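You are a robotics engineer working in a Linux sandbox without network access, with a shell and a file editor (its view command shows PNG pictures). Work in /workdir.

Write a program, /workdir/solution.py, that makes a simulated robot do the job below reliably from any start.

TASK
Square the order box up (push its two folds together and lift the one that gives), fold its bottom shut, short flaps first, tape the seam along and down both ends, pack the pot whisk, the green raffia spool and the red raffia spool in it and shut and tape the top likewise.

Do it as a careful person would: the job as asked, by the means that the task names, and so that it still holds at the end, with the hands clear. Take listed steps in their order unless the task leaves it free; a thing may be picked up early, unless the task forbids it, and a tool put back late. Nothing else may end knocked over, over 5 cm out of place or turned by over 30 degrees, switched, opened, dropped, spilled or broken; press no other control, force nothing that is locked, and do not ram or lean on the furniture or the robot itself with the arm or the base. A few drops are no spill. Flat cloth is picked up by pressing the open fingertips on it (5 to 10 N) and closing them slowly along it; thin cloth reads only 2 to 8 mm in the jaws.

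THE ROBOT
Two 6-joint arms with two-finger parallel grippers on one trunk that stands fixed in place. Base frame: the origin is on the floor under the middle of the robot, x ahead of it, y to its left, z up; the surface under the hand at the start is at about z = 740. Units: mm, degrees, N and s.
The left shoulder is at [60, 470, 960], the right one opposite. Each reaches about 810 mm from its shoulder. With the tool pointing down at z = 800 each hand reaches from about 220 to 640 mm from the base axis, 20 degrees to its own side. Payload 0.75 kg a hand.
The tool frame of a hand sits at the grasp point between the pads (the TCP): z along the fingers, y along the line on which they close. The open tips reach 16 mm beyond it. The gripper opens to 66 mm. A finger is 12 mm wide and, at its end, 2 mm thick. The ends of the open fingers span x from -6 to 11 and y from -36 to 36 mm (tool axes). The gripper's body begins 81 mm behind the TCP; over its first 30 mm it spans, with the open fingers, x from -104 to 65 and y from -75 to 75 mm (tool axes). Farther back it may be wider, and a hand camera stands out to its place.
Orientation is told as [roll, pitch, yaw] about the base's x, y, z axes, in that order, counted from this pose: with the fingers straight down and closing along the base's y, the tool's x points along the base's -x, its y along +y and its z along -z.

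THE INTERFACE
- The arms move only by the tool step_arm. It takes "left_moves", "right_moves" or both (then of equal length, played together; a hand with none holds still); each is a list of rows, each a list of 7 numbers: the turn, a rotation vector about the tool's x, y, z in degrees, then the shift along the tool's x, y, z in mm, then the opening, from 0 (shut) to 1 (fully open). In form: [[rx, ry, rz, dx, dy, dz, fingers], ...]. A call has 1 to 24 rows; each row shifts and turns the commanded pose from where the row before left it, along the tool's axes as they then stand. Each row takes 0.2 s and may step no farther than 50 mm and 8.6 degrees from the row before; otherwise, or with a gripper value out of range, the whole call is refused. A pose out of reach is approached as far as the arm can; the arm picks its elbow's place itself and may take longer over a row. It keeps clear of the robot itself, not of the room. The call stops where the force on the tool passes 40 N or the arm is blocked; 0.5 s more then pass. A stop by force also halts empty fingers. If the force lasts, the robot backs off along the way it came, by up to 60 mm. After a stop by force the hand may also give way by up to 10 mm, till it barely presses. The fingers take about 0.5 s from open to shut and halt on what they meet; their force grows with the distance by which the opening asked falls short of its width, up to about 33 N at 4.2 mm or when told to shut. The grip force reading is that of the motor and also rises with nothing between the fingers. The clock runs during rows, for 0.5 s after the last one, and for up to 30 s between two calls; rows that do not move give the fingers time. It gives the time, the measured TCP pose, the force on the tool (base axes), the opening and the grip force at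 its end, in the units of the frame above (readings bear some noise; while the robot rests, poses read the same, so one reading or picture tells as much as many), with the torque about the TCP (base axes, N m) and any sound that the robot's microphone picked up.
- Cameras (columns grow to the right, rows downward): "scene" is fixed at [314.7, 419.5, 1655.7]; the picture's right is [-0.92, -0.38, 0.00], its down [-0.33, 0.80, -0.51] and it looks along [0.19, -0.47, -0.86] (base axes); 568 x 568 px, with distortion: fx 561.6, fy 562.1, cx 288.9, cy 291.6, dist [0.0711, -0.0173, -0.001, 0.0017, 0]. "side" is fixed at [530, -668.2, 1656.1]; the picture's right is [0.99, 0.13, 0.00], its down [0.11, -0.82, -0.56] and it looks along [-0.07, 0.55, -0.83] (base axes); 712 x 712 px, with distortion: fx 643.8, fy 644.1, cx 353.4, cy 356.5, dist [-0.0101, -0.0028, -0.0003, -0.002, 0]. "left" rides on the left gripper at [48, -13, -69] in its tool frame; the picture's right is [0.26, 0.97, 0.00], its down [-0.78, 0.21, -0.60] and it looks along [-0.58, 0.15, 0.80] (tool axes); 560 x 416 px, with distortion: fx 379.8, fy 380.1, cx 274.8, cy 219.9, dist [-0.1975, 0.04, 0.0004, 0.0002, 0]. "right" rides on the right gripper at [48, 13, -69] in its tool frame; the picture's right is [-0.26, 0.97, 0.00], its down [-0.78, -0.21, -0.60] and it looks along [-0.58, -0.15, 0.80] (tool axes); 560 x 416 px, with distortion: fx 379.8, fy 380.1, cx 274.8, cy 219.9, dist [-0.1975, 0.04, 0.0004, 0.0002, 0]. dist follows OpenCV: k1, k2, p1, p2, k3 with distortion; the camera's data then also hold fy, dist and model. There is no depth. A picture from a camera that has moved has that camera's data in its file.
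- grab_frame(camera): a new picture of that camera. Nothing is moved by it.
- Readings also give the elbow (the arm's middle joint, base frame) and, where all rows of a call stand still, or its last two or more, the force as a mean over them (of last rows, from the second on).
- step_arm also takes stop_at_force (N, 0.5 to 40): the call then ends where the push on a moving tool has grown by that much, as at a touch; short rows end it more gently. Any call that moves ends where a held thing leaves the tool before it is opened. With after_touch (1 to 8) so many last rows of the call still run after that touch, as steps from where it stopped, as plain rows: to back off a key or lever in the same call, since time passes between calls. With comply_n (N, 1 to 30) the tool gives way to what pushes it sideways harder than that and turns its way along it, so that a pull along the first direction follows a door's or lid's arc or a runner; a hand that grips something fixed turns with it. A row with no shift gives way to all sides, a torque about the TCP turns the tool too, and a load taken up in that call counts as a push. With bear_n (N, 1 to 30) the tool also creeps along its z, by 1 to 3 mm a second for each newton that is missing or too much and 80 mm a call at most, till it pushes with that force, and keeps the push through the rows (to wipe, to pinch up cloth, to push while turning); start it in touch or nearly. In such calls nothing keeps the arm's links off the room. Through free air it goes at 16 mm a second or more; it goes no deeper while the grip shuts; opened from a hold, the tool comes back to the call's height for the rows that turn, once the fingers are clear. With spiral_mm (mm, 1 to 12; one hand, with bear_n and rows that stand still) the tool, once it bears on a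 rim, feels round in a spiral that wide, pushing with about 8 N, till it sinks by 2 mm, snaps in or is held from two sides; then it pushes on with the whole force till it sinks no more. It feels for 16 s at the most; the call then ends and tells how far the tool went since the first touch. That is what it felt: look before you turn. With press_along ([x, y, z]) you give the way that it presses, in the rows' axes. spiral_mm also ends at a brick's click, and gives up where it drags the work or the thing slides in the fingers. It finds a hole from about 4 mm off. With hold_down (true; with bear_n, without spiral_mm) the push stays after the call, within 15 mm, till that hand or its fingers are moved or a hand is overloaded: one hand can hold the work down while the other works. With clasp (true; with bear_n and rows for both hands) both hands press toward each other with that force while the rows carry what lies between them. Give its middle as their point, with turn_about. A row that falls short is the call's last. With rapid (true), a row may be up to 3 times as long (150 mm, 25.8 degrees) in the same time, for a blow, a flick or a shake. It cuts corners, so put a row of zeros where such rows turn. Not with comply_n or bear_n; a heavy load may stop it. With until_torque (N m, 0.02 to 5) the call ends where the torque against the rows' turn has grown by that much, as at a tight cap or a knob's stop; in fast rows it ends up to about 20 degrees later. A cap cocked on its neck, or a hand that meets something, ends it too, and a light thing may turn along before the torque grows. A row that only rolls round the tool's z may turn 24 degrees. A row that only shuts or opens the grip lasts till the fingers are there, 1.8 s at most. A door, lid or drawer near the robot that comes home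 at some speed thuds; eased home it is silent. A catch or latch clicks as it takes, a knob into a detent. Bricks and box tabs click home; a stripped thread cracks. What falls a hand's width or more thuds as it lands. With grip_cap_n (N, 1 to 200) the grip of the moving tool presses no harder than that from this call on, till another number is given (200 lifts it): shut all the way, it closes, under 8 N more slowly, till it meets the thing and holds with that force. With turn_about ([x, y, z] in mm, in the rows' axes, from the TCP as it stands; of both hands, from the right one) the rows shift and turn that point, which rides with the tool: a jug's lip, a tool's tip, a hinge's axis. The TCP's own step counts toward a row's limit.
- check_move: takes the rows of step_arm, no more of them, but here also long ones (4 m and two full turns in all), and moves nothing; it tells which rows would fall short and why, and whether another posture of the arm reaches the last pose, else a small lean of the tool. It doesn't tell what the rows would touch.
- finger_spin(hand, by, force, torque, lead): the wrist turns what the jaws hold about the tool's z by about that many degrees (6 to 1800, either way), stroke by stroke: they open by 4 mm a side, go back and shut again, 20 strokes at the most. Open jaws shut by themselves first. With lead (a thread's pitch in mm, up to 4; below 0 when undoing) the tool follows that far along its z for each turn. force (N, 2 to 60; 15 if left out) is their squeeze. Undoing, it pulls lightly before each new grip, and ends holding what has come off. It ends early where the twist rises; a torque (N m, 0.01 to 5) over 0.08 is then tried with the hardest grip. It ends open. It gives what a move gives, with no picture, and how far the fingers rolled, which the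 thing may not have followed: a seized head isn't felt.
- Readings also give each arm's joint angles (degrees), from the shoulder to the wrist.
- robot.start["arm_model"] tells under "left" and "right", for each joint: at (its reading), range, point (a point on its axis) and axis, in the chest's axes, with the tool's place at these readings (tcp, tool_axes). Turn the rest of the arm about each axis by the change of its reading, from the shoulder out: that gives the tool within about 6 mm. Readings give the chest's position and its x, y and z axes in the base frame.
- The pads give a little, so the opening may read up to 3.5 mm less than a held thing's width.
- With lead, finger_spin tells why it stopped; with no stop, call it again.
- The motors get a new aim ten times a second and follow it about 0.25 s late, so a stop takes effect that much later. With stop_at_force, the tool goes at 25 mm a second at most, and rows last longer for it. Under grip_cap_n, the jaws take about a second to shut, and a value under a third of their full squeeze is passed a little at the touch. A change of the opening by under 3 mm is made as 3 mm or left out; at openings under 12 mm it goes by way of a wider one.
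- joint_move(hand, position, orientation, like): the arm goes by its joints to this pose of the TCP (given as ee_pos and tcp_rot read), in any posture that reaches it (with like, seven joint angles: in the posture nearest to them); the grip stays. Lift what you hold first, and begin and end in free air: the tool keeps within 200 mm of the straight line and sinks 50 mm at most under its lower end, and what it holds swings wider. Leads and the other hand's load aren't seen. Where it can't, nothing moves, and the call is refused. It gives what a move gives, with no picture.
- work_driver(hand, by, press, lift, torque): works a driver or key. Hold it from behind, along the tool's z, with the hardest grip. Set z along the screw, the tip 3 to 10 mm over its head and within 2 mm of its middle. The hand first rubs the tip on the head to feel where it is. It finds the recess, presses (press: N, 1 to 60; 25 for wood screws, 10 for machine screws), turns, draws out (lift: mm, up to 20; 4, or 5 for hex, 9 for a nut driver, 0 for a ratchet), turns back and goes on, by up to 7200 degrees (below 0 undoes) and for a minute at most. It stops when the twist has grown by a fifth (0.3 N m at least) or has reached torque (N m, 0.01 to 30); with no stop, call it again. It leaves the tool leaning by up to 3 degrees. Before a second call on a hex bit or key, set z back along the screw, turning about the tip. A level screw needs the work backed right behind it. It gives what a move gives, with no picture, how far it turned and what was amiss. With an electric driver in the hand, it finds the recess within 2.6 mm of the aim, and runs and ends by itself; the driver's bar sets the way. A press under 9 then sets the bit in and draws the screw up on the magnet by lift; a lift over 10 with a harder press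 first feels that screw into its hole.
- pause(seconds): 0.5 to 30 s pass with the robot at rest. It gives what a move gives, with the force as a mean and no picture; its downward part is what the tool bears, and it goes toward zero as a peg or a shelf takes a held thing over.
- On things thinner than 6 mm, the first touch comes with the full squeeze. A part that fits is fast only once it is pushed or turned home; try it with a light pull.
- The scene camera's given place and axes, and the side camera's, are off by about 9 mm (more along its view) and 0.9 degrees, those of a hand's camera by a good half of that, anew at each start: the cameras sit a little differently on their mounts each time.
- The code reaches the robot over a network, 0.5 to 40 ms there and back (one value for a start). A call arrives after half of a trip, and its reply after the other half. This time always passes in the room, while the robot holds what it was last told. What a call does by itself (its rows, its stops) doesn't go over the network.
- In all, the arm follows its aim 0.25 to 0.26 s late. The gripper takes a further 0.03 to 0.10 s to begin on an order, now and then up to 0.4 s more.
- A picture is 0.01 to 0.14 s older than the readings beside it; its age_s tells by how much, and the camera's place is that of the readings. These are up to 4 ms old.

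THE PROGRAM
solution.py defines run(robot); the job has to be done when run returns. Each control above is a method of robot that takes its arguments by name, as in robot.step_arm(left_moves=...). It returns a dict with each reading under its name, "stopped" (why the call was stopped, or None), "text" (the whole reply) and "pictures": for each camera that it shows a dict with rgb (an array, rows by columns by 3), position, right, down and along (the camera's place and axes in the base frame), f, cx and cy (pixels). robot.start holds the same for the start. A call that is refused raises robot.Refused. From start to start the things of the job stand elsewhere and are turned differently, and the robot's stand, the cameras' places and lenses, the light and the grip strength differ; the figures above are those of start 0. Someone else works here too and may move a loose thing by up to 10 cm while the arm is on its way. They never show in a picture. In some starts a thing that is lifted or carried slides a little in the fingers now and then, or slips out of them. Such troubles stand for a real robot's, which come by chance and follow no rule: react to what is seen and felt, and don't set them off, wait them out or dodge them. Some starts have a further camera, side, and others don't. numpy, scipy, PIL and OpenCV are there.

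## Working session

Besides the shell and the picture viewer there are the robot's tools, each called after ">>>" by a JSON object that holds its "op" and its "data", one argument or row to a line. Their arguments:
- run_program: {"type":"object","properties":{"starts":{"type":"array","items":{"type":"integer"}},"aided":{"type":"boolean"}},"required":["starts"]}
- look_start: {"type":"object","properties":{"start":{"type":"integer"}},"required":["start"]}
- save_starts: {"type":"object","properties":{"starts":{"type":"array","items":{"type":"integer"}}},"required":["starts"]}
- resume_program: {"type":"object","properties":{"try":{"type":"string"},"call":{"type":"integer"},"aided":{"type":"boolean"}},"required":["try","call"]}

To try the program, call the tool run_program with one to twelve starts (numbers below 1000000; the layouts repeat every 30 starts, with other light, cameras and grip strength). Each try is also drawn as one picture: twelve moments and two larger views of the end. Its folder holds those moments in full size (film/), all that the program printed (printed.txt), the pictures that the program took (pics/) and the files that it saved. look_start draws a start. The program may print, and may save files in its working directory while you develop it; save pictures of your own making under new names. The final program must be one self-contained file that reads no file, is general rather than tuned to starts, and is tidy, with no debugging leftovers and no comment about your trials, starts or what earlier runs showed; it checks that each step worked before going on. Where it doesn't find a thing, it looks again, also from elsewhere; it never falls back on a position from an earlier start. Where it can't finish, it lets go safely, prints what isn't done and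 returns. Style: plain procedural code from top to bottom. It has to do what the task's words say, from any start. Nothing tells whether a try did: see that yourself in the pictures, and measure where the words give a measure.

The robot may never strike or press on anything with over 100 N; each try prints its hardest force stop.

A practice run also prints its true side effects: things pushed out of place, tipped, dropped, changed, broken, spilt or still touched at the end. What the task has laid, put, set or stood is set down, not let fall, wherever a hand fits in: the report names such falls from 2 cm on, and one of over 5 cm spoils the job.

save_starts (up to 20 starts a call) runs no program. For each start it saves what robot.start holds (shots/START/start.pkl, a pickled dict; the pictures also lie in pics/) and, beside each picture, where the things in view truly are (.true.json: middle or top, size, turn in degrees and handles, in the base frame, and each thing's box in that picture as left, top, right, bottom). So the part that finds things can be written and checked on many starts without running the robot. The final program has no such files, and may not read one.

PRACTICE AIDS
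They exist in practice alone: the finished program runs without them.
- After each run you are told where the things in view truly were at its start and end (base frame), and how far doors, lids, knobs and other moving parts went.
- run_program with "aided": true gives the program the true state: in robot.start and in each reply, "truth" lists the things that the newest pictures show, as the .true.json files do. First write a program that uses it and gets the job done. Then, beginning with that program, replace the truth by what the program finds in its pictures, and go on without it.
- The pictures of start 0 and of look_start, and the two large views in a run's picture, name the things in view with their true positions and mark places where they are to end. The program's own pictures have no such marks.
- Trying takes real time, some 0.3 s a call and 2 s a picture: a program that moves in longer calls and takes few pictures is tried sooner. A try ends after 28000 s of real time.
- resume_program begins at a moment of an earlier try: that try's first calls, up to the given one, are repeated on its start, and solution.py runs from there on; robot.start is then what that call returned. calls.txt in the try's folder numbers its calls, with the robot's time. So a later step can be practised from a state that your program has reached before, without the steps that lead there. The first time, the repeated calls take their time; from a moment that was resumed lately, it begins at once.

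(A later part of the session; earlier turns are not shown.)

```bash
cd /workdir && cat core.py
```

```text
"""Squares up the order box, shuts and tapes its bottom, packs it, and shuts and tapes its top.

Units are mm, degrees and N. Places are in the robot's base frame.
"""
import re

import cv2
import numpy as np
from scipy import ndimage
from scipy.optimize import least_squares
from scipy.spatial.transform import Rotation

HANDS = ("left", "right")
X, Y, Z = np.eye(3)
ZERO = np.zeros(3)
TABLE, ALOFT = 740.0, 1065.0

# The arms: six joints each, from the shoulder to the wrist.
SHOULDER = {"left": np.array([60.0, 470, 960]), "right": np.array([60.0, -470, 960])}
MIRROR = {"left": -1, "right": 1}
LOWEST = np.array([-173, -102, 4, -173, -103, -173])
HIGHEST = np.array([173, 69, 176, 173, 124, 173])
STIFFNESS = np.array([1.2, 5.5, 5.0, 1.2, 1.7, 1.2])  # N m per degree
FASTEST = np.array([9, 7, 7, 14, 12, 14])  # degrees a row
WRIST, REACH = 199.7, 588
TIP = np.array([4, 0, 15.5])
DOWN = np.diag([-1.0, 1, -1])

arm = {}    # per hand: the pose last commanded and what it was meant to achieve
state = {}  # the robot, its latest reply and what is known of the things
# How far each camera is shifted and turned on its mount, and how far each joint lies from its reading.
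errors = {"left": np.zeros(12), "right": np.zeros(12), "scene": np.zeros(6)}


class Trouble(Exception):
    """A step could not be done."""


# ---------------------------------------------------------------- geometry

def vec(*parts):
    return np.array(parts, float)


def unit(v):
    return np.asarray(v, float) / np.linalg.norm(v)


def sin(degrees):
    return np.sin(np.radians(degrees))


def cos(degrees):
    return np.cos(np.radians(degrees))


def wrap(degrees, period=360):
    return (degrees + period / 2) % period - period / 2


def heading(degrees):
    return vec(cos(degrees), sin(degrees), 0)


def bearing(v):
    return np.degrees(np.arctan2(v[1], v[0]))


def spin(v):
    """The rotation matrix of a rotation vector."""
    return cv2.Rodrigues(np.radians(v))[0]


def rotvec(R):
    return Rotation.from_matrix(R).as_rotvec(degrees=True)


def axes(z, x):
    """Axes with this z, and with x as near to the given one as can be."""
    z = unit(z)
    x = unit(x - z * (x @ z))
    return np.column_stack([x, np.cross(z, x), z])


def leaning(toward, degrees, x=None):
    """A tool that points down with its wrist leaning that way; its camera is on the side x."""
    return axes(-Z * cos(degrees) - toward * sin(degrees), toward if x is None else x)


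def forward(hand, q):
    """The tool's place and axes at these joint angles."""
    side = MIRROR[hand]
    R = spin(Z * side * q[0]) @ spin(Y * q[1])
    p = SHOULDER[hand] + R @ vec(60, 0, 300)
    R = R @ spin(Y * q[2])
    p = p + R[:, 2] * 300
    R = R @ spin(Z * side * q[3]) @ spin(Y * q[4]) @ spin(Z * side * q[5])
    return p + R[:, 2] * WRIST, R


def stretch(hand, p, R):
    """The distance from the shoulder to the wrist; the arm is straight at 606."""
    return np.linalg.norm(p - R[:, 2] * WRIST - SHOULDER[hand])


def eased(hand, point, R, at):
    """The pose with the tool's point `at` at `point`, leaning toward the shoulder if the reach needs that."""
    wrist, shoulder = -R @ (at + Z * WRIST), SHOULDER[hand] - point
    near, far = np.linalg.norm(wrist), np.linalg.norm(shoulder)
    if far > near + REACH:
        raise Trouble(f"{np.round(point)} is out of the {hand} hand's reach")
    if np.linalg.norm(wrist - shoulder) > REACH:
        angle = np.arccos(wrist @ shoulder / (near * far)) - np.arccos((near ** 2 + far ** 2 - REACH ** 2) / (2 * near * far))
        R = spin(unit(np.cross(wrist, shoulder)) * np.degrees(angle)) @ R
    return point - R @ at, R


def inverse(hand, p, R, near=None):
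    """The joint angles for a pose, in the posture nearest to the given one or else with the wrist bent down."""
    w = p - R[:, 2] * WRIST - SHOULDER[hand]
    far, upper, side = np.linalg.norm(w), np.hypot(60, 300), MIRROR[hand]
    far = min(far, 604)
    slope = np.degrees(np.arctan2(np.hypot(w[0], w[1]), w[2]))
    lift = slope - np.degrees(np.arccos((upper ** 2 + far ** 2 - 9e4) / (2 * upper * far))) - 11.31
    fore = slope + np.degrees(np.arccos((9e4 + far ** 2 - upper ** 2) / (600 * far)))
    M = (spin(Z * bearing(w)) @ spin(Y * fore)).T @ R
    roll, twist = bearing(M[:, 2]), bearing((-M[2, 0], M[2, 1]))
    bend = np.degrees(np.arccos(np.clip(M[2, 2], -1, 1)))
    both = [vec(side * bearing(w), lift, fore - lift, side * wrap(roll + flip), bend * cos(flip),
                side * wrap(twist + flip)) for flip in (0, 180)]
    if near is None:
        return both[int(abs(both[0][3]) > 140)]
    return min(both, key=lambda q: np.abs(q - near)[3:].sum())


def jacobian(hand, q):
    p, R = forward(hand, q)
    moved = [forward(hand, q + step) for step in np.eye(6) * 0.01]
    return np.array([np.r_[(p2 - p) / 1000, np.radians(rotvec(R2 @ R.T))] for p2, R2 in moved]).T / np.radians(0.01)


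# ---------------------------------------------------------------- moving soft arms

def call(control, **arguments):
    reply = getattr(state["robot"], control)(**arguments)
    if "time_s" in reply:
        state["reply"] = reply
    state["heard"] += [line[6:].strip() for line in reply["text"].splitlines() if line.startswith("heard:")]
    return reply


def reading(hand):
    """The tool's place and axes, and the joint angles, as the motors tell them."""
    reply = state["reply"]
    p, R = vec(*reply[hand + "_ee_pos"]), Rotation.from_euler("xyz", reply[hand + "_tcp_rot"], True).as_matrix() @ DOWN
    return p, R, inverse(hand, p, R, np.delete(reply[hand + "_joint angles"], 2))


def joints(hand):
    return reading(hand)[2] + errors[hand][6:]


def pose(hand):
    return forward(hand, joints(hand))


def fingertip(hand, at=TIP):
    p, R = pose(hand)
    return p + R @ at


def gap(hand):
    return state["reply"][hand + "_grip_width"]


def aim(point, R, push=ZERO, at=TIP, grip=None, loads=()):
    """A waypoint: the tool's point `at` is at `point` and pushes with `push`, while it also bears `loads`."""
    wrench = sum(np.r_[force, np.cross(R @ where / 1000, force)] for force, where in ((push, at), *loads))
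    return {"point": point, "R": R, "at": at, "wrench": wrench, "grip": grip}


def aimed(hand, shift=ZERO, grip=None):
    """A waypoint, without any push, where the hand is now meant to be or that far from there."""
    p, R = forward(hand, arm[hand]["q"])
    return aim(p + R @ TIP + shift, R, grip=grip)


def above(way, height=ALOFT):
    """The waypoint without its push, and raised to that height."""
    return {**way, "point": vec(*way["point"][:2], max(height, way["point"][2])), "wrench": np.zeros(6)}


def forget(hand):
    """Takes the measured pose for the commanded one, as the robot does after a stop."""
    arm[hand].update(sent=reading(hand)[:2], q=joints(hand), wrench=np.zeros(6), slip=np.zeros(6))


def command(hand, q, wrench, slip):
    """The pose to ask for, so that the joints reach q against their friction and a load."""
    p, R = forward(hand, q)
    out = np.hypot(*(p - R[:, 2] * WRIST - SHOULDER[hand])[:2]) / 1000
    lead = vec(0.08, 0.3 + 0.62 * out, 0.43, 0.18, 0.23, 0.16) * slip + vec(0, 0.35 - 1.3 * out, 0, 0, 0, 0)
    return forward(hand, q - errors[hand][6:] + lead + arm[hand]["trim"] + jacobian(hand, q).T @ wrench / STIFFNESS)


def leg(hand, start, ahead, count):
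    """That many rows from one state of an arm straight to the first of the waypoints ahead."""
    goal = ahead[0]
    (p, R), at = forward(hand, start["q"]), goal["at"]
    p_end, R_end = eased(hand, goal["point"], goal["R"], at)
    swing, turn = inverse(hand, p_end, R_end) - start["q"], rotvec(R.T @ R_end)
    rows = [start]
    for part in np.arange(1, count + 1) / count:
        last, rough = rows[-1], start["q"] + swing * part
        turned = forward(hand, rough)[1] if np.abs(swing[3:]).max() > 80 else R @ spin(turn * part)
        q = inverse(hand, *eased(hand, (p + R @ at) * (1 - part) + goal["point"] * part, turned, at), rough)
        q = np.clip(q, LOWEST + errors[hand][6:], HIGHEST + errors[hand][6:])
        wrench = start["wrench"] + (goal["wrench"] - start["wrench"]) * part
        slip = np.clip(last["slip"] + (q - last["q"]) * 4, -1, 1)
        grip = last["grip"] if goal["grip"] is None else goal["grip"]
        rows.append({"q": q, "wrench": wrench, "slip": slip, "grip": grip, "ahead": ahead,
                     "sent": command(hand, q, wrench, slip)})
    return rows[1:]


def steps(start, rows):
    """The rows as step_arm takes them."""
    out = []
    for before, row in zip([start] + rows, rows):
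        (p, R), (p2, R2) = before["sent"], row["sent"]
        out.append([float(value) for value in (*rotvec(R.T @ R2), *(R.T @ (p2 - p)), row["grip"])])
    return out


def play(plan, **options):
    """Sends planned rows. Returns the row in which the robot stopped, if it did."""
    for first in range(0, len(next(iter(plan.values()))), 24):
        part = {hand: rows[first:first + 24] for hand, rows in plan.items()}
        reply = call("step_arm", **{hand + "_moves": steps(arm[hand], rows) for hand, rows in part.items()}, **options)
        stop = re.search(r"stopped in row (\d+)", reply["text"])
        done = min(max(int(stop[1]), 1), 24) if stop else 24
        for hand, rows in part.items():
            arm[hand].update(rows[:done][-1])
        if reply["stopped"]:
            for hand in HANDS:
                forget(hand)
            if "left the tool" in reply["text"]:
                raise Trouble("a held thing has slipped out of the fingers")
            return {hand: rows[:done][-1] for hand, rows in part.items()}
    return None


def route(ways, step, turn):
    """The rows that take the hands through their waypoints together."""
    plan = {hand: [arm[hand]] for hand in ways}
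    for index in range(max(map(len, ways.values()))):
        count = 2
        for _ in range(8):
            legs = {hand: leg(hand, plan[hand][-1], way[min(index, len(way) - 1):], count) for hand, way in ways.items()}
            rows = np.array([steps(plan[hand][-1], legs[hand]) for hand in ways])
            turns, shifts = np.linalg.norm(rows[..., :3], axis=2), np.linalg.norm(rows[..., 3:6], axis=2)
            bends = np.abs(np.diff([[row["q"] for row in plan[hand][-1:] + legs[hand]] for hand in ways], axis=1))
            excess = max(turns.max() / 8.4, shifts.max() / 48, turns[:, -1].max() / turn, shifts[:, -1].max() / step,
                         (bends.max(axis=(0, 1)) / FASTEST).max())
            if excess <= 1:
                break
            count = min(int(count * excess) + 1, 120)
        else:
            raise Trouble("no smooth way for the arm")
        for hand in ways:
            plan[hand] += legs[hand]
    return {hand: rows[1:] for hand, rows in plan.items()}


def move(step=30, turn=7, **ways):
    """Takes one hand or both through their waypoints, `step` mm and `turn` degrees a row at most.

    A stop relaxes both arms, so both then go on to their waypoints, more slowly."""
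    ways = {hand: way if isinstance(way, list) else [way] for hand, way in ways.items()}
    for pace in (1, 0.5, 0.3):
        stopped = play(route(ways, step * pace, turn * pace))
        if not stopped:
            return
        ways = {hand: stopped.get(hand, arm[hand])["ahead"] for hand in HANDS}
    raise Trouble("an arm is blocked")


def both(pairs, **options):
    move(left=[pair[0] for pair in pairs], right=[pair[1] for pair in pairs], **options)


def rise(*hands):
    """Lifts the hands straight up, clear of everything."""
    move(**{hand: above(aimed(hand)) for hand in hands})


def hover(height=ALOFT, **ways):
    """Takes hands up and over to above their waypoints."""
    move(**{hand: [above(aimed(hand), height), above(way, height)] for hand, way in ways.items()})


def fingers(grip_cap_n=None, **openings):
    """Sets the opening of one hand or both, in mm, and waits for the fingers."""
    play({hand: [{**arm[hand], "grip": min(width / 66, 1.0)}] for hand, width in openings.items()},
         **({"grip_cap_n": grip_cap_n} if grip_cap_n else {}))


def settle(*hands):
    """In free air, trims the command till the hands are read where they are meant to be."""
    for _ in range(3):
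        plan = {}
        for hand in hands:
            own = arm[hand]
            miss = own["q"] - joints(hand)
            if np.linalg.norm(forward(hand, own["q"])[0] - pose(hand)[0]) > 2 and np.abs(miss).max() < 4:
                own["trim"] = np.clip(own["trim"] + np.clip(miss, -1.2, 1.2), -2.5, 2.5)
                slip = np.clip(own["slip"] + miss * 4, -1, 1)
                plan[hand] = [{"slip": slip, "grip": own["grip"], "sent": command(hand, own["q"], own["wrench"], slip)}]
        if not plan:
            return
        play(plan)


def wake(robot):
    """Gives each arm a known command, a little above where it stands."""
    state.update(robot=robot, reply=robot.start, heard=[], table={}, places={}, home=None, borrowed=False, worked=False, taped=False, turned=False)
    for hand in HANDS:
        p, R, _ = reading(hand)
        p = p + Z * 25
        call("joint_move", hand=hand, position=p.tolist(), like=state["reply"][hand + "_joint angles"],
             orientation=Rotation.from_matrix(R @ DOWN).as_euler("xyz", True).tolist())
        arm[hand] = {"grip": 1.0, "trim": np.zeros(6)}
        forget(hand)
        arm[hand].update(sent=(p, R), ahead=[aimed(hand)])
```

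```bash
cd /workdir && cat steps.py | head -420
```

```text
# ---------------------------------------------------------------- taking and setting down loose things

def footprint(name, place):
    """Points along the middle of a good, which is about 25 mm wide on each side of them."""
    length = 100 if name == "pot whisk" else 0
    return place[:2] + np.outer(np.linspace(-length, length, 9), heading(place[-1])[:2])


def room(name, points):
    """How far these points are from the middles of the other goods on the table."""
    others = [footprint(other, state["places"][other]) for other in GOODS if other != name and other in state["places"]]
    return min([np.linalg.norm(points[:, None] - other, axis=2).min() for other in others], default=1e3)


def grasp(name, place, high=0):
    """A waypoint for the open hand on a thing at this place, or that far above."""
    point, back = vec(*place[:2], TABLE + high), bearing(SHOULDER["left"][:2] - place[:2])
    if name not in GOODS:
        return raised_handle(place, 0, high) if name == "tape gun" else raised_handle(place, 0, high - 6, REAR, 180)
    if len(place) == 3:
        return aim(point + Z * 17, leaning(Y, 9, heading(back + wrap(place[2] - back, 180))))

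    def crowding(twist):
        return abs(twist) / 10 - min(room(name, place + np.outer((-45, 45), heading(back + twist + 90)[:2])), 50)
    return aim(point + Z * 34, leaning(heading(back + min(range(-90, 91, 15), key=crowding)), 10))


def peer_at(name):
    """Takes a close look at a thing and notes its place; seeks it first if need be. Tells whether it is found."""
    hand, places = handler(name), state["places"]
    if name not in places and seek(name):
        return False
    known = places.pop(name)
    way = grasp(name, known, 125)
    aside = {"tape gun": 150, "upturned tape gun": 0}.get(name, 50 if len(known) == 2 else 110)
    way.update(point=way["point"] + way["R"][:, 0] * aside, grip=1)
    hover(**{hand: way})
    move(**{hand: way})
    views = [look(hand)]
    guesses = [guess for guess in (known, recognise(views, name)[1]) if guess is not None and np.hypot(*guess[:2] - known[:2]) < 150]
    score, place = best(views, THINGS[name][0], guesses, (12, 12, 6))
    if score > 0.35:
        places[name] = place
    return name in places


def reach_for(name):
    """Puts the open fingers round a thing. Looks again on the way, as it may have been moved."""
    hand, places = handler(name), state["places"]
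    for _ in range(4):
        if peer_at(name):
            move(**{hand: grasp(name, places[name], 55)})
            if best([look(hand)], THINGS[name][0], [places[name]], (4, 4, 2))[0] > 0.35:
                settle(hand)
                move(**{hand: grasp(name, places[name])}, step=14)
                return
    raise Trouble(f"the {name} is not to be found")


def holding(hand):
    return arm[hand]["grip"] == 0 and gap(hand) > 12


def pick(name, grip_cap_n=200):
    """Grips a thing. Returns the place where it lies."""
    hand = handler(name)
    reach_for(name)
    place = state["places"].pop(name)
    fingers(grip_cap_n, **{hand: 0})
    if not holding(hand):
        raise Trouble(f"the fingers have missed the {name}")
    arm[hand]["picked"] = aimed(hand)
    return place


def let_go():
    """Sets down what the hands hold, and lifts them clear."""
    for _ in range(3):
        try:
            for hand in HANDS:
                if 1 < gap(hand) <= 12:
                    fingers(**{hand: 66})
            move(**{hand: above(aimed(hand), 1200 if hand == "right" and holding(hand) else ALOFT) for hand in HANDS})
            if holding("right"):
                return_gun()
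            if holding("left"):
                hover(left=arm["left"]["picked"])
                move(left=arm["left"]["picked"], step=12)
                fingers(left=66)
            return rise(*HANDS)
        except Trouble as trouble:
            print(f"let_go: {trouble}")
    raise Trouble("the hands can't be got clear")


def tried(action, *arguments):
    """Does an action, or lets go if that goes wrong. Tells which."""
    try:
        action(*arguments)
        return True
    except Trouble as trouble:
        print(f"{action.__name__}: {trouble}")
        let_go()
        return False


def carry(name, goal):
    """Moves a good to another place on the table, no higher than it has to."""
    start, held = pick(name), aimed("left")
    swing = wrap(goal[2] - start[2], 180) if name == "pot whisk" else 0
    path = [footprint(name, np.r_[start[:2] + (goal[:2] - start[:2]) * part, start[-1] + swing * part])
            for part in np.linspace(0, 1, 12)]
    lift = Z * (16 if room(name, np.vstack(path)) > 62 else 72)
    end = aim(vec(*goal[:2], held["point"][2] + 2), spin(Z * swing) @ held["R"])
    move(left=[aimed("left", lift), {**end, "point": end["point"] + lift}], step=20)
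    settle("left")
    move(left=end, step=10)
    fingers(left=66)
    move(left=aimed("left", Z * 70), step=15)


def clear_goods(limit):
    """Sets the goods aside beyond this y: the whisk in one row, and the spools in its way in the next."""
    places = state["places"]
    for _ in range(10):
        missing = seek(*GOODS)
        if missing:
            raise Trouble(f"the {missing[0]} is not to be found")
        inside = {name: limit + 12 - footprint(name, places[name])[:, 1].min() for name in GOODS}
        spools = [name for name in GOODS[1:] if inside[name] > (-85 if inside["pot whisk"] > 0 else min(limit - 178, -13))]
        if spools:
            name = min(spools, key=inside.get)
            spots = [vec(x, limit + y) for x in range(335, 590, 10) for y in (118, 138)]
            spot = min(spots, key=lambda spot: np.linalg.norm(spot - places[name][:2]) / 20 - min(room(name, spot[None]), 90))
            tried(carry, name, spot)
        elif inside["pot whisk"] > 0:
            tried(carry, "pot whisk", vec(455, limit + 38, 0))
        else:
            return
    raise Trouble("the goods can't be set aside")


# ---------------------------------------------------------------- squaring the box up

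FLAT = 7  # a box with a smaller corner angle counts as flat


def slide(box, goal):
    """Slides the flat box under the fingertips; under the right hand's alone while the left can't reach it."""
    near = np.linalg.norm(box[:2] - heading(box[2])[:2] * 185 - SHOULDER["left"][:2]) < 625
    spots = {"left": -185, "right": 110} if near else {"right": 0}

    def press(place, high, force):
        points = {hand: vec(*place[:2], TABLE + 10 + high) + heading(place[2]) * along for hand, along in spots.items()}
        return {hand: aim(point, leaning(heading(bearing(SHOULDER[hand] - point)), 4), -Z * force, grip=0)
                for hand, point in points.items()}
    goal = goal if near else np.r_[goal[:2], box[2]]
    hover(**press(box, 0, 0))
    move(**press(box, 25, 0))
    move(**press(box, 0, 7), step=8)
    move(**press(goal, 0, 7), step=12)
    move(**press(goal, 60, 0))


def make_room(box):
    """Brings the flat box where both hands reach its folds, with the goods and the tape gun out of their way."""
    if seek("tape gun"):
        raise Trouble("the tape gun is not to be found")
    gun = np.vstack([points for _, points in tape_gun(*state["places"]["tape gun"])])
    goal = vec(425, max(box[1], -180), -93, 0)
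    while True:
        along, across, _ = ((gun - vec(*goal[:2], 0)) @ spin(Z * goal[2])).T
        if along[abs(across) < 70].min(initial=1e3) > 290 and along[abs(across) < 160].min(initial=1e3) > 250:
            break
        goal[1] += 5
    clear_goods(max(goal[1] + 290, 135))
    for attempt in range(4):
        box = find_box(box)
        if np.all(np.abs(box - goal)[:3] < (13, 15, 3.5)) or attempt == 3:
            return box
        tried(slide, box[:3], goal[:3])
        box = goal


def push_folds(box, height, force):
    """Pushes the folds together on their hinge lines and, if the right one gives, lifts it well past square."""
    u, v, flat = heading(box[2]), heading(box[2] + 90), box[3] < FLAT
    left, right = (vec(*box[:2], TABLE) + side * u * (153 + 75 * cos(box[3])) - v * 10 for side in (-1, 1))
    brace, lifter, edge = leaning(-u, 17, -u), leaning(u, 15, -v), TIP - Y * 33
    right[2] += 0 if flat else 150 * sin(box[3])
    hover(left=aim(left, brace, grip=0), right=aim(right, lifter, at=edge, grip=1))
    move(left=aim(left + Z * 15, brace), right=aim(right + Z * 15, lifter, at=edge))
    settle(*HANDS)
    move(left=aim(left - Z * 4, brace, -Z * 2), right=aim(right - Z * 4, lifter, -Z * 5 * flat, at=edge), step=6)
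    left[2], level = fingertip("left")[2], fingertip("right", edge)[2] + height
    for _ in range(10 * flat):
        miss = level - fingertip("right", edge)[2]
        if abs(miss) < 0.6:
            break
        right[2] += miss * 0.5
        move(right=aim(right, lifter, at=edge), step=6)
    radius = (right - SHOULDER["right"]) * (X + Y)
    swing = spin(Z * np.degrees(30 / (np.cross(radius, Z) @ u)))  # the first joint alone turns, so the height stays
    right += swing @ radius - radius
    pushes = (0, 5, 13) if flat else (0, 2, 4)
    move(left=[aim(left, brace, u * push * 0.8 - Z * (2 + push / 3)) for push in pushes],
         right=[aim(right, swing @ lifter, -u * push, at=edge) for push in pushes], step=7)
    left, right = fingertip("left"), fingertip("right", edge)
    span, hinge = np.linalg.norm(right - left), right - (u * 150 + Z * 5 if flat else (u * cos(box[3]) + Z * sin(box[3])) * 150)

    wanting = np.clip(165 - room(None, left[None, :2]), 0, 85)

    def folds(angle, inward, down, share=0, out=0):
        """The left hand leans back from the rising wall, and first shifts as far from the goods as that needs."""
        tilt, shift = max(17, angle - 47), wanting * share
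        return (aim(left + u * shift + Z * (tilt - 17) / 11, leaning(-u, tilt, -u), u * inward * 0.85 - Z * (2 if share else 6)),
                aim(hinge + u * (150 * cos(angle) + shift) + Z * (150 * sin(angle) + out), lifter, -u * inward - Z * down, at=edge))
    if flat:
        if span < 405:
            return
        both([folds(8, 13, -1), folds(8, force, 0), folds(10, force, 0)], step=5)
        call("pause", seconds=1)
        both([folds(20, force - 3, 2), folds(34, 13, 2)], step=7)
        shortened = span - np.linalg.norm(fingertip("right", edge) - fingertip("left"))
        if shortened < 9:
            both([folds(4, 10, 0), folds(2, 0, 0)], step=10)
            move(left=aimed("left", Z * 10 - u * 12), right=aimed("right", u * 12))
        if not 9 <= shortened < 45:
            return
    stages = ((36, 12, 2, 0.02), (46, 11, 2, 0.3), (57, 10, 3, 0.65), (68, 9, 4, 0.9), (80, 7, 7, 1), (93, 5, 10, 1))
    both([folds(*stage) for stage in stages if stage[0] > box[3]], step=8)
    move(left=[aimed("left", Z * 8 - u * 15), aimed("left", Z * 170 - u * 50)])
    move(right=[folds(*stage, 1)[1] for stage in ((103, 2, 10), (115, 1, 8), (130, 0, 7), (137, 0, 7))], step=8)
    call("pause", seconds=6)
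    move(right=[folds(angle, 0, 0, 1, out)[1] for angle, out in ((125, 8), (105, 14), (90, 25), (90, 70))], step=12)


def square_up(box):
    """The fold gives only to a push near its hinge line, so each new try is at another height."""
    for height, force in ((8.5, 18), (7.2, 22), (9.8, 22), (8.2, 24), (6, 24), (9, 24), (11, 24)):
        box = make_room(box) if box[3] < FLAT else box
        tried(push_folds, box, height, force)
        box = find_box(*[(*(box[:2] + heading(box[2])[:2] * (75 * (cos(corner) - cos(box[3])) + shift)), box[2], corner)
                         for corner in (90, 65, 40, 18, 2) for shift in (35, 70, 0)])
        if box[3] > 82:
            return box
    raise Trouble("the folds do not give")


# ---------------------------------------------------------------- standing the box and shutting its upper end

CLOSING, TIPPING, PACKING = vec(385, -150, -48.5), vec(400, -140, -88), vec(378, -65, -88)  # the box's x, y and yaw
SLACK = vec(18, 18, 7, 5.5, 22, 22, 22, 22)
SPREAD = -40  # where the long flaps rest once they have been bent outward


def insist(action, box, *wanted):
    """Does an action on the box till it is seen to have changed as wanted."""
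    wanted, alike = vec(*wanted), len(wanted) == len(box)
    changed = np.flatnonzero(wanted != box) if alike else np.arange(0)
    halfway = [np.where(np.arange(8) == flap, box, wanted) for flap in changed if flap > 3]
    for _ in range(4):
        done = tried(action, box) or not alike
        box = find_box(wanted, box, *halfway)
        if done and len(box) == len(wanted) and np.all(abs(box - wanted)[changed] < SLACK[changed]):
            return box
    raise Trouble(f"{action.__name__} has not worked")


def opening(box):
    """The middle between the upper hinges of the standing box, and the ways along and across it."""
    return vec(*box[:2], TABLE + (125.5 if state["turned"] else 197)), heading(box[2]), heading(box[2] + 90)


def stand_up(box):
    """Takes the lying box by its upper near flap and stands it on its far end."""
    goal = PACKING if state["turned"] else CLOSING

    def hold(crease, u, lean, grip=None):
        return aim(crease + spin(u * lean) @ Z * 32, spin(u * lean) @ leaning(u, 0), Z * 1.5 * (grip is None), grip=grip)
    u, v = heading(box[2]), heading(box[2] + 90)
    middle, u_end, v_end = opening(goal)
    crease = vec(*box[:2], TABLE + 5 + 150 * sin(box[3])) - v * 61 + u * 75 * cos(box[3])
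    top, end = vec(375, goal[1] - 25, middle[2] + 75), middle + v_end * 77
    start = hold(crease - Z * 14 - v * 70, u, 65, grip=1)
    hover(left=overview("left"), right=start)
    move(right=start)
    settle("right")
    move(right=[hold(crease - Z * 14, u, 65, grip=1), hold(crease, u, 65, grip=1)], step=12)
    fingers(right=0)
    if gap("right") < 1:
        raise Trouble("the fingers have missed the flap")
    move(right=[hold(crease + (top - crease) * vec(0.3, 0.3, 0.6), u, 45), hold(top, unit(u + u_end), 22),
                hold(top, u_end, 3), hold(end + Z * 22, u_end, 3)], step=20)
    move(right=hold(end + Z * 2, u_end, 3), step=10)
    fingers(right=66)


def seat(box):
    """Pinches both short flaps of the standing box, trues its corners and sets it where it is to be shut."""
    def pinch(place, corner, high, grip=None):
        middle, u, _ = opening(place)
        across = heading(place[2] + corner)
        out = np.cross(across, Z)
        return [aim(middle + side * u * 139 + (Z * cos(14) + side * out * sin(14)) * 24 + Z * high,
                    leaning(side * out, 14, -across), grip=grip) for side in (-1, 1)]
    start = pinch(box, box[3], 0, 1)
    hover(left=start[0], right=start[1])
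    both([pinch(box, box[3], 75)])
    settle(*HANDS)
    both([start], step=15)
    fingers(left=0, right=0)
    both([pinch(box, box[3], 4), pinch(CLOSING, 90 if state["turned"] else 100, 4), pinch(CLOSING, 91, 0)], step=10, turn=4)
    fingers(left=66, right=66)


def fold_shorts(box):
    """Folds both short flaps in at once, so far beyond level that they spring back no higher."""
    middle, u, v = opening(box)

    def tips(inward, high, lean, push=ZERO[:2]):
        return [aim(middle + side * u * (137 - inward) + v * 10 + Z * (high - 4), spin(-u * 6) @ leaning(side * u, lean, -v),
                    -side * u * push[0] - Z * push[1], grip=0) for side in (-1, 1)]

    def arc(angle, radius, push, lean):
        way = vec(cos(angle), sin(angle))
        return tips(radius * way[1] - 3 * way[0], radius * way[0] + 3 * way[1], lean, push * way)
    start = tips(-40, 56, 20)
    hover(left=start[0], right=start[1])
    both([start], step=20)
    settle(*HANDS)
    both([arc(*stage) for stage in ((0, 56, 2, 18), (25, 56, 5, 16), (50, 56, 4, 16), (75, 54, 4, 16), (100, 50, 4, 14),
                                    (125, 46, 5, 10), (145, 43, 6, 5), (160, 42, 9, 0))], step=10)
    call("pause", seconds=5)
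    both([tips(40, -20, 10), tips(40, 30, 15), tips(0, 100, 25)], step=15)


def fold_longs(box):
    """Folds the near long flap in, then the far one. The left hand's open fingers stay on them, one on each.

    The left hand first backs the far flap near its hinge; then the right hand's lower finger backs the near wall.
    The left arm is soft this way, so its push is set by how far it lags or leads."""
    middle, u, v = opening(box)
    tools = leaning(heading(box[2] + 150), 33), leaning(unit(u * 0.4 - v), 46, -u)
    lever, push = (1, 4.5) if state["worked"] else (1.26, 7.5)  # creases that have been folded before are softer

    def tips(far, near, inward=0):
        return [aim(middle - u * (46 + 4 * side) + side * v * across + Z * high * lever, R, -side * v * inward - Z * down, TIP + Y * 33, 1)
                for side, R, (across, high, down) in zip((1, -1), tools, (far, near))]
    near, far = np.minimum(box[6:], (0, 20))
    start = tips((100 - 72 * sin(far), 28, 0), (103 - 72 * sin(near), 44 * cos(near), 0))
    hover(left=start[0], right=start[1])
    both([start], step=20)
    settle(*HANDS)
    state["worked"] = True
    back, hold = (79, 29, 0), (30, 3, 14)
    for far, near, share in ((back, (79, 45, 0), 0.6), (back, (69, 45, 1), 1), (back, (54, 42, 3), 1), (back, (35, 33, 6), 0.8),
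                             (back, (30, 17, 10), 0.55), (back, hold, 0.25), ((88, 44, 0), hold, 0), ((74, 44, 1), hold, 1), ((56, 41, 4), hold, 1),
                             ((38, 30, 8), hold, 0.8), ((30, 15, 12), hold, 0.3), ((29, 3, 18), hold, 0)):
        ways = tips(far, near, push * share)
        both([ways], step=8)
        misses = [fingertip(hand, way["at"]) - way["point"] for hand, way in zip(HANDS, ways)]
        push = np.clip(push + 0.1 * share * (misses[0] @ v + 4), 2, 10.5)
    away = tips(far, (85, 55, 0))[1]
    move(right=[away, above(away)])
    if np.linalg.norm(np.array(misses) * (0.5, 0.5, 1), axis=1).max() > 12:
        raise Trouble("the hands do not rest on level flaps")


def flaps_down(box):
    """True if the left hand, from where it holds the flaps, sees no card where the near one would stand up."""
    views = [look("left")]
    return match(views, standing_box(*box)) > match(views, standing_box(*box[:6], 35, 90)) + 0.13


# ---------------------------------------------------------------- taping

ROLLER, PINCH, GUN_MIDDLE = vec(142, -52, 0), vec(-57, -17, 0), vec(20, -8, 0)  # in the gun's axes
SWING, REAR = 50, 60  # how far the gun hangs down from square to the fingers; the handle's end, behind the usual pinch
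GRASP = vec(0, 0, -3)  # the handle's place between the pads: deeper it twists, and nearer the tips it slips
BESIDE = vec(420, -500, 1180)  # where the hand has room to turn the gun round


def slant(place):
    """How far the hand leans back along the handle of a gun that lies far off."""
    out = place[:2] - SHOULDER["right"][:2]
    return np.clip((np.linalg.norm(out) - 430) * 0.17, 0, 30) * np.clip(2 * cos(place[2] - bearing(out)), -1, 1)


def raised_handle(place, dip, high=0, back=0, facing=0):
    """A waypoint for the hand on the gun's handle, with the gun tipped that far about its nose."""
    a, length = heading(place[2]), 153 - PINCH[0] + back
    nose = vec(*place[:2], TABLE + high) + spin(Z * place[2]) @ vec(153, PINCH[1], 0)
    point = nose + spin(np.cross(Z, a) * dip) @ (Z * 29 - a * length)
    skew = wrap(180 + facing + bearing(nose - a * length - SHOULDER["right"]) - place[2])
    R = spin(Z * (skew - np.clip(skew, -166, 166))) @ leaning(-a, slant(place), a * cos(facing))
    return aim(point, R, Z * 2.5 * (dip > 0), GRASP)


def gun_at(point, yaw, pitch, push, sway):
    """A waypoint for the right hand with the gun's roller at this point, if the gun has swayed that far in the grip."""
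    swing, length = state["hold"]
    R = spin(Y * (sway - swing)) @ np.diag([1.0, -1, -1])
    roller, weight = (GRASP + R @ (part - PINCH + X * length) for part in (ROLLER, GUN_MIDDLE))
    upright = spin(Z * yaw) @ spin(Y * (pitch - 2 * cos(pitch))) @ spin(X * 90)
    return aim(point, upright @ R.T, push, roller, loads=[(Z * 4.5, weight)])


def gun_way(place):
    """Waypoints for the gun from just above its place to the side of the box, the hand turning round on the way."""
    swing, length = state["hold"]
    lifted = raised_handle(place, swing - slant(place), 40, length)
    ways = ((lifted["point"], lifted["R"]), (vec(*lifted["point"][:2], 1130), lifted["R"]), (BESIDE, lifted["R"]), (BESIDE, DOWN))
    return [aim(point, R, Z * 4.5, GRASP) for point, R in ways]


def at_home(place, slack):
    return state["home"] is not None and np.linalg.norm((place - state["home"])[:2]) < slack and abs(wrap(place[2] - state["home"][2])) < 19
```

```bash
cd /workdir && sed -n '420,720p' steps.py; cat main.py
```

```text
    return state["home"] is not None and np.linalg.norm((place - state["home"])[:2]) < slack and abs(wrap(place[2] - state["home"][2])) < 19


def take_gun():
    """Takes the tape gun by its handle. In a light grip it swings nose down, along the fingers."""
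    place = pick("tape gun", grip_cap_n=17)
    state.update(hold=vec(0, 5), home=state["home"] if state["borrowed"] or at_home(place, 32) else place, borrowed=True)
    move(right=[raised_handle(place, (SWING + 5 - slant(place)) * part) for part in (0.2, 0.45, 0.7, 1)], step=15)
    fingers(right=0, grip_cap_n=200)
    state["hold"][0] = SWING
    move(right=gun_way(place))


def take_upturned_gun():
    """Takes a gun that has fallen on its back by the end of its handle, and lets it swing through the fingers."""
    place = pick("upturned tape gun", grip_cap_n=17)
    state["hold"] = vec(SWING + 5, REAR)
    ways = [raised_handle(place, dip, high, REAR, 180) for dip, high in ((15, 0), (35, 0), (55, 0), (65, 170))]
    move(right=ways + [aim(BESIDE, R, Z * 4.5, GRASP) for R in (DOWN, leaning(-X, 45))], step=15, turn=5)
    fingers(right=0, grip_cap_n=200)


def return_gun():
    """Sets the gun's nose down where it lay, and lowers its handle in a light grip."""
    place, (swing, length) = state["home"], state["hold"]
    dip = swing - slant(place)
    move(right=gun_way(place)[::-1])
    move(right=raised_handle(place, dip - 4, 0, length), step=10)
    fingers(right=0, grip_cap_n=17)
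    move(right=[raised_handle(place, dip * part, 0, length) for part in (0.7, 0.4, 0.15, 0)], step=12)
    fingers(right=66, grip_cap_n=200)
    move(right=aimed("right", Z * 80), step=15)
    state["places"]["tape gun"] = place


def put_gun_back():
    """Returns the tape gun and sees that it lies as it did, wherever it has got to."""
    for _ in range(5):
        if holding("right"):
            tried(return_gun)
        found = state["borrowed"] and (peer_at("tape gun") or peer_at("tape gun"))
        state["borrowed"] &= not (found and at_home(state["places"]["tape gun"], 26))
        if not state["borrowed"]:
            return
        tried(take_gun if found else take_upturned_gun)
    raise Trouble("the tape gun is not back in its place")


def sampled(view, picture, origin, down, right):
    """A picture's values at the points origin + down[row] + right[column]."""
    eye, R = standpoint(view)
    seen = (origin + down[:, None] + right - eye) @ R @ view["lens"].T
    return cv2.remap(np.float32(picture), np.float32(seen[..., :2] / seen[..., 2:]), None, cv2.INTER_LINEAR)


def on_seam(view, box):
    """The box, shifted and turned to suit its seam, which shows as a thin dark line unless tape hides it."""
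    middle, u, v = opening(box)
    along = np.arange(-10, 120, 4)
    top = sampled(view, view["light"], middle + Z * 3, np.outer(along, u), np.outer(np.arange(-36, 37), v))
    groove = np.clip(np.minimum(top[:, :-10], top[:, 10:]) - top[:, 5:-5], 0, 0.15)
    lines = [(start, slope) for start in range(-19, 20) for slope in np.linspace(-0.1, 0.1, 21)]
    votes = [groove[range(len(along)), np.int32(31.5 + start + slope * along)].mean() for start, slope in lines]
    start, slope = lines[np.argmax(votes)] if max(votes) > 0.06 else (0, 0)
    return np.r_[box[:2] + v[:2] * start, box[2] + np.degrees(slope), box[3:]]


def roller_offset(before, box, along):
    """How far the roller is beside the seam and above the flaps, as the left hand sees it from along the seam."""
    after = look("left")
    middle, u, v = opening(box)
    across, high = np.arange(-140, 70), np.arange(-30, 130)
    change = np.clip(np.abs(after["shades"] - before["shades"]).sum(axis=2), 0.2, 0.5)
    corner = np.zeros((36, 50), np.float32)  # the roller's near end; a finger may hide the other
    corner[12:, 18:] = 1
    scores = cv2.matchTemplate(sampled(after, change, middle + u * (along - 11), np.outer(high, Z), np.outer(across, v)),
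                               corner, cv2.TM_CCOEFF_NORMED)
    _, score, _, (column, row) = cv2.minMaxLoc(scores)
    return vec(across[column + 18] + 28, high[row + 12] + 11) if score > 0.5 and high[row + 12] < 60 else None


def tape(box, sway):
    """Runs one strip of tape up the right wall, along the seam and down the left wall, and tears it off.

    The left hand watches the roller along the first half. Farther on, the gun is taken to sway by `sway` degrees."""
    empty = look("left")
    box = on_seam(empty, box)
    middle, u, v = opening(box)
    offset, top = 0, 12

    def roll(along, high, pitch, inward=0, down=0, aside=0):
        point = middle + u * along + v * (aside + offset) + Z * (high + 2.5)
        return gun_at(point, box[2], pitch, -u * inward - Z * down, sway * np.clip((20 - along) / 170, 0, 1))

    def touch(way, normal):
        """Presses the roller on; returns how much sooner than meant it has met the card."""
        move(right=way, step=6)
        miss = fingertip("right", way["at"]) - way["point"]
        if np.linalg.norm(miss) > 35:
            raise Trouble("the roller does not run as it should")
        return np.clip(miss @ normal, -12, 12)
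    move(right=roll(260, 40, 100, aside=-80))
    for _ in range(3):
        move(right=roll(200, 30, 100, aside=-25))
        settle("right")
        seen = roller_offset(empty, box, 200)
        if seen is None:
            raise Trouble("the gun's roller is not to be seen")
        aside = seen[0] + 25
        state["hold"] += vec(aside / 9.5, np.clip(30 - seen[1], -8, 8))
        offset -= aside * 0.63
        if abs(aside) < 7:
            break
    move(right=[roll(195, 0, 125), roll(185, -30, 150), roll(172, -52, 152)], step=15)
    settle("right")
    wall = 153 + touch(roll(153, -52, 152, 6), u)
    move(right=[roll(wall, -48, 152, 6.5, -2), roll(wall, 14, 152, 6.5, -2, 4), roll(wall + 6, 30, 150)], step=6)
    move(right=[roll(150, 38, 125), roll(112, 32, 97)], step=12)
    for along in (108, 70, 20):
        top += touch(roll(along, top, 95, 0, 11), Z) * 0.8
        seen = roller_offset(empty, box, along)
        aside = 0 if seen is None else np.clip(seen[0] + 2, -12, 12)
        state["hold"][0] += aside / 9.5
        offset -= aside * 0.4
    side, spot = leaning(unit(v - u * 0.6), 45), middle - u * 30 + v * 58 + Z * 3
    move(left=[aimed("left", Z * 30), aim(spot + Z * 35, side, grip=0), aim(spot, side), aim(spot, side, -Z * 16)], step=12)
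    for along in (-40, -95, -140):
        top += touch(roll(along, top, 95, 0, 11), Z) * 0.7
    move(right=[roll(-152, top + 14, 85), roll(-172, 22, 55), roll(-172, -13, 19)], step=12)
    settle("right")
    wall = -153 - max(touch(roll(-153, -13, 19, -6, 0, -3), -u), -5)
    move(right=[roll(wall, high, 19, -6.5, down, aside) for high, down, aside in
                ((-18, 2, -3), (-55, 2, -3), (-52, -2, 6), (12, -2, 6))], step=6)
    move(right=[roll(-175, 35, 30), roll(-205, 80, 85)], step=10)
    rise("left")
    move(right=[roll(-150, 80, 90, aside=-90), roll(150, 50, 95, aside=-130)])


def tape_shades(view, box, side):
    """How much yellower than the card the strip is, from the middle of the top to low on one end wall."""
    middle, u, v = opening(box)
    path = [u * side * along + Z * 2 for along in range(0, 128, 9)] + [u * side * 141 - Z * depth for depth in range(14, 52, 9)]
    yellow = np.ma.array(view["shades"][..., 1], mask=view["colours"] == DARK).filled(np.nan)
    strip, card = (sampled(view, yellow, middle, np.array(path), np.outer(across, v))
                   for across in (np.r_[-14:15:4], np.r_[-60:-35:6, 36:61:6]))
    return (np.ma.median(np.ma.masked_invalid(strip), axis=1) - np.ma.median(np.ma.masked_invalid(card), axis=1)).filled(np.nan)


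def taped(box):
    """Looks at the box from both ends. True if the strip has no gap."""
    middle, u, v = opening(box)
    ways = {hand: gaze(hand, middle + side * u * 250 - v * 30 + Z * 110, middle + side * u * 125 + Z * 15)
            for hand, side in zip(HANDS, (-1, 1))}
    hover(**ways)
    move(**ways)
    shades = np.array([tape_shades(look(hand), box, side) for hand, side in zip(HANDS, (-1, 1))])
    return not np.any(shades < np.r_[[0.2] * 15, [0.06] * 5])


def shut_and_tape(box):
    box = insist(seat, box, *CLOSING, 90, *box[4:])
    box = insist(fold_shorts, box, *box[:4], 90, 90, *box[6:])
    box[6:] = SPREAD * state["turned"]
    for sway in (0, 3, -3, 0, 5, -5):
        if tried(fold_longs, box):
            box = find_box((*box[:6], 90, 90), free=["right"])
            laid = flaps_down(box) and tried(take_gun) and tried(tape, box, sway)
            put_gun_back()
            box = find_box(box)
            if laid and taped(box):
                return box
        box = find_box(*[(*box[:6], flap, flap) for flap in (-35, 10, 50, 90)])
        if np.any(abs(box[:3] - CLOSING) > (70, 70, 20)):
            break
    raise Trouble("the seam can't be taped")


# ---------------------------------------------------------------- turning the box over and packing it

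def clasp(place, across, high, roll, push, out=0, leans=(85, 85), grip=0):
    """Waypoints for both hands' fingertips on the end walls. They hold only when nearly square to the walls."""
    u, v = heading(place[2]), heading(place[2] + 90)
    return [aim(vec(*place[:2], TABLE + high) + v * across + side * u * (141 + out),
                leaning(side * u, lean) @ spin(Z * side * roll), -side * u * push, grip=grip) for side, lean in zip((-1, 1), leans)]


def shove(box):
    """Takes the standing box between the open fingertips and turns it on the table."""
    def between(place, push, out=0, lean=83):
        return clasp(place, 0, 135, 0, push, out + 2, (32, lean), 1)
    start = between(box, 0, 25, 45)
    hover(left=start[0], right=start[1])
    both([start, between(box, 0, 18)], step=20)
    both([between(box, 0), between(box, 9)], step=7)
    both([between(TIPPING, *stage) for stage in ((9,), (0,), (0, 25), (0, 30, 45))], step=12, turn=4)


def tip_over(box):
    """Clasps the end walls and lays the box down with its open end toward the robot.

    The fingertips are level with its centre of weight, so it hangs as it is to lie even if it turns between them."""
    goal = TIPPING + X * 50
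    start = clasp(box, -50, 170, 0, 0, 30, (45, 45))
    hover(left=start[0], right=start[1])
    both([start, clasp(box, -50, 126, 0, 0, 18)], step=20)
    settle(*HANDS)
    both([clasp(box, -50, 126, 0, 0, 2), clasp(box, -50, 126, 0, 12)], step=6)
    both([clasp(box, -40, 175, 15, 12), clasp(box, -10, 205, 45, 12), clasp(goal, -10, 200, 90, 12),
          clasp(goal, -10, 155, 90, 12)], step=12, turn=6)
    both([clasp(goal, -10, 126, 90, 12), clasp(goal, -10, 126, 90, 0), clasp(goal, -10, 130, 90, 0, 25)], step=6)
    both([clasp(goal, -10, 220, 45, 0, 50, (50, 50))])


def spread(box):
    """Pinches both long flaps and bends them outward, so far that they stay out of the hand's way."""
    middle, u, v = opening(box)

    def pinch(angle, radius=32, grip=None):
        return [aim(middle + side * (u * 75 + v * 76.5) + turn @ Z * radius, turn @ leaning(side * u, lean), grip=grip)
                for side, turn, lean in ((-1, spin(u * angle), 20), (1, spin(-u * angle), 30 + angle * 0.4))]
    start = pinch(0, 100, 1)
    hover(left=start[0], right=start[1])
    both([start])
    settle(*HANDS)
    both([pinch(0)], step=15)
    fingers(left=0, right=0)
    if min(map(gap, HANDS)) < 1:
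        raise Trouble("the fingers have missed a flap")
    both([pinch(angle) for angle in (25, 50, 74)], step=10, turn=5)
    call("pause", seconds=2)
    both([pinch(40)], step=10, turn=5)
    fingers(left=66, right=66)
    both([pinch(40, 85)], step=15)


def way_in(name, box, low):
    """Waypoints down into the box. The whisk goes in with its left end first, beside the middle; the spools stand next to it."""
    middle, u, v = opening(box)
    floor = vec(*middle[:2], 0)
    if name == "pot whisk":
        return [aim(floor + u * along - v * across + Z * high, spin(-u * 5) @ leaning(-u, lean)) for along, across, high, lean in
                ((15, 0, 1015, 20), (15, 0, 955, 20), (-10, 0, 935, 18), (-10, 5, 880, 12), (0, 12, 840, 9), (0, 12, low, 8))]
    along = -50 if name == GOODS[1] else 22
    return [aim(floor + u * along + v * across + Z * high, leaning(-v, 10)) for across, high in
            ((25, 1015), (30, 890), (39, 835), (36, low))]


def put_in(name, box):
    """Takes a good from the table and sets it down in the box."""
    pick(name)
    ways = way_in(name, box, max(aimed("left")["point"][2] + 12, TABLE + 37))
    move(left=[above(aimed("left"), 1015), ways[0]], step=20)
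    settle("left")
    move(left=ways[1:], step=10)
    if not holding("left"):
        raise Trouble(f"the {name} has slipped out of the fingers")
    fingers(left=min(gap("left") + 10, 66))
    move(left=[aimed("left", Z * 60), above(aimed("left"), 1000)], step=15)


def inside(name, box):
    """Looks into the box for the good's colour, where no other good should have it."""
    middle, u, v = opening(box)
    way = gaze("left", middle + Z * 270 - v * 20, middle - Z * 100)
    hover(left=way)
    view = look("left")
    along = np.arange(-135, 136) if name == "pot whisk" else np.arange(-95, 70)
    floor = sampled(view, view["colours"] == THINGS[name][1], middle - Z * 85, np.outer(along, u), np.outer(np.arange(-70, 71), v))
    return floor.sum() > 150


def pack(name, box):
    for _ in range(4):
        box = find_box(box)
        move(right=overview("right"))
        if tried(put_in, name, box) or (seek(name) and inside(name, box)):
            return box
    raise Trouble(f"the {name} can't be packed")


def turn_over(box):
    """Stands the box on its taped bottom, with its long flaps spread."""
    state["taped"] = True
    box = insist(shove, box, *TIPPING, *box[3:])
    box = insist(tip_over, box, *TIPPING + X * 50, 90)
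    state["turned"] = True
    box = insist(stand_up, box, *PACKING, 90, 0, 0, 0, 0)
    box[6:] = SPREAD  # the fingers tell better than a picture whether the flaps are spread
    return insist(spread, box, *box)


def run(robot):
    undone = ["squaring the box up", "shutting and taping its bottom", *(f"packing the {name}" for name in GOODS),
              "shutting and taping its top"]
    try:
        wake(robot)
        box = square_up(survey())
        undone.pop(0)
        box = shut_and_tape(insist(stand_up, box, *CLOSING, 80, 0, 0, 0, 0))
        undone.pop(0)
        box = turn_over(box)
        for name in GOODS:
            box = pack(name, box)
            undone.pop(0)
        shut_and_tape(box)
        undone.pop(0)
        hover(**{hand: overview(hand) for hand in HANDS})
    except (Trouble, robot.Refused) as trouble:
        print(f"Stopped: {trouble}. Not done: {', '.join(undone) or 'moving the hands away'}.")
        try:
            let_go()
        except (Trouble, robot.Refused) as trouble:
            print(f"The hands may not be clear: {trouble}.")
```

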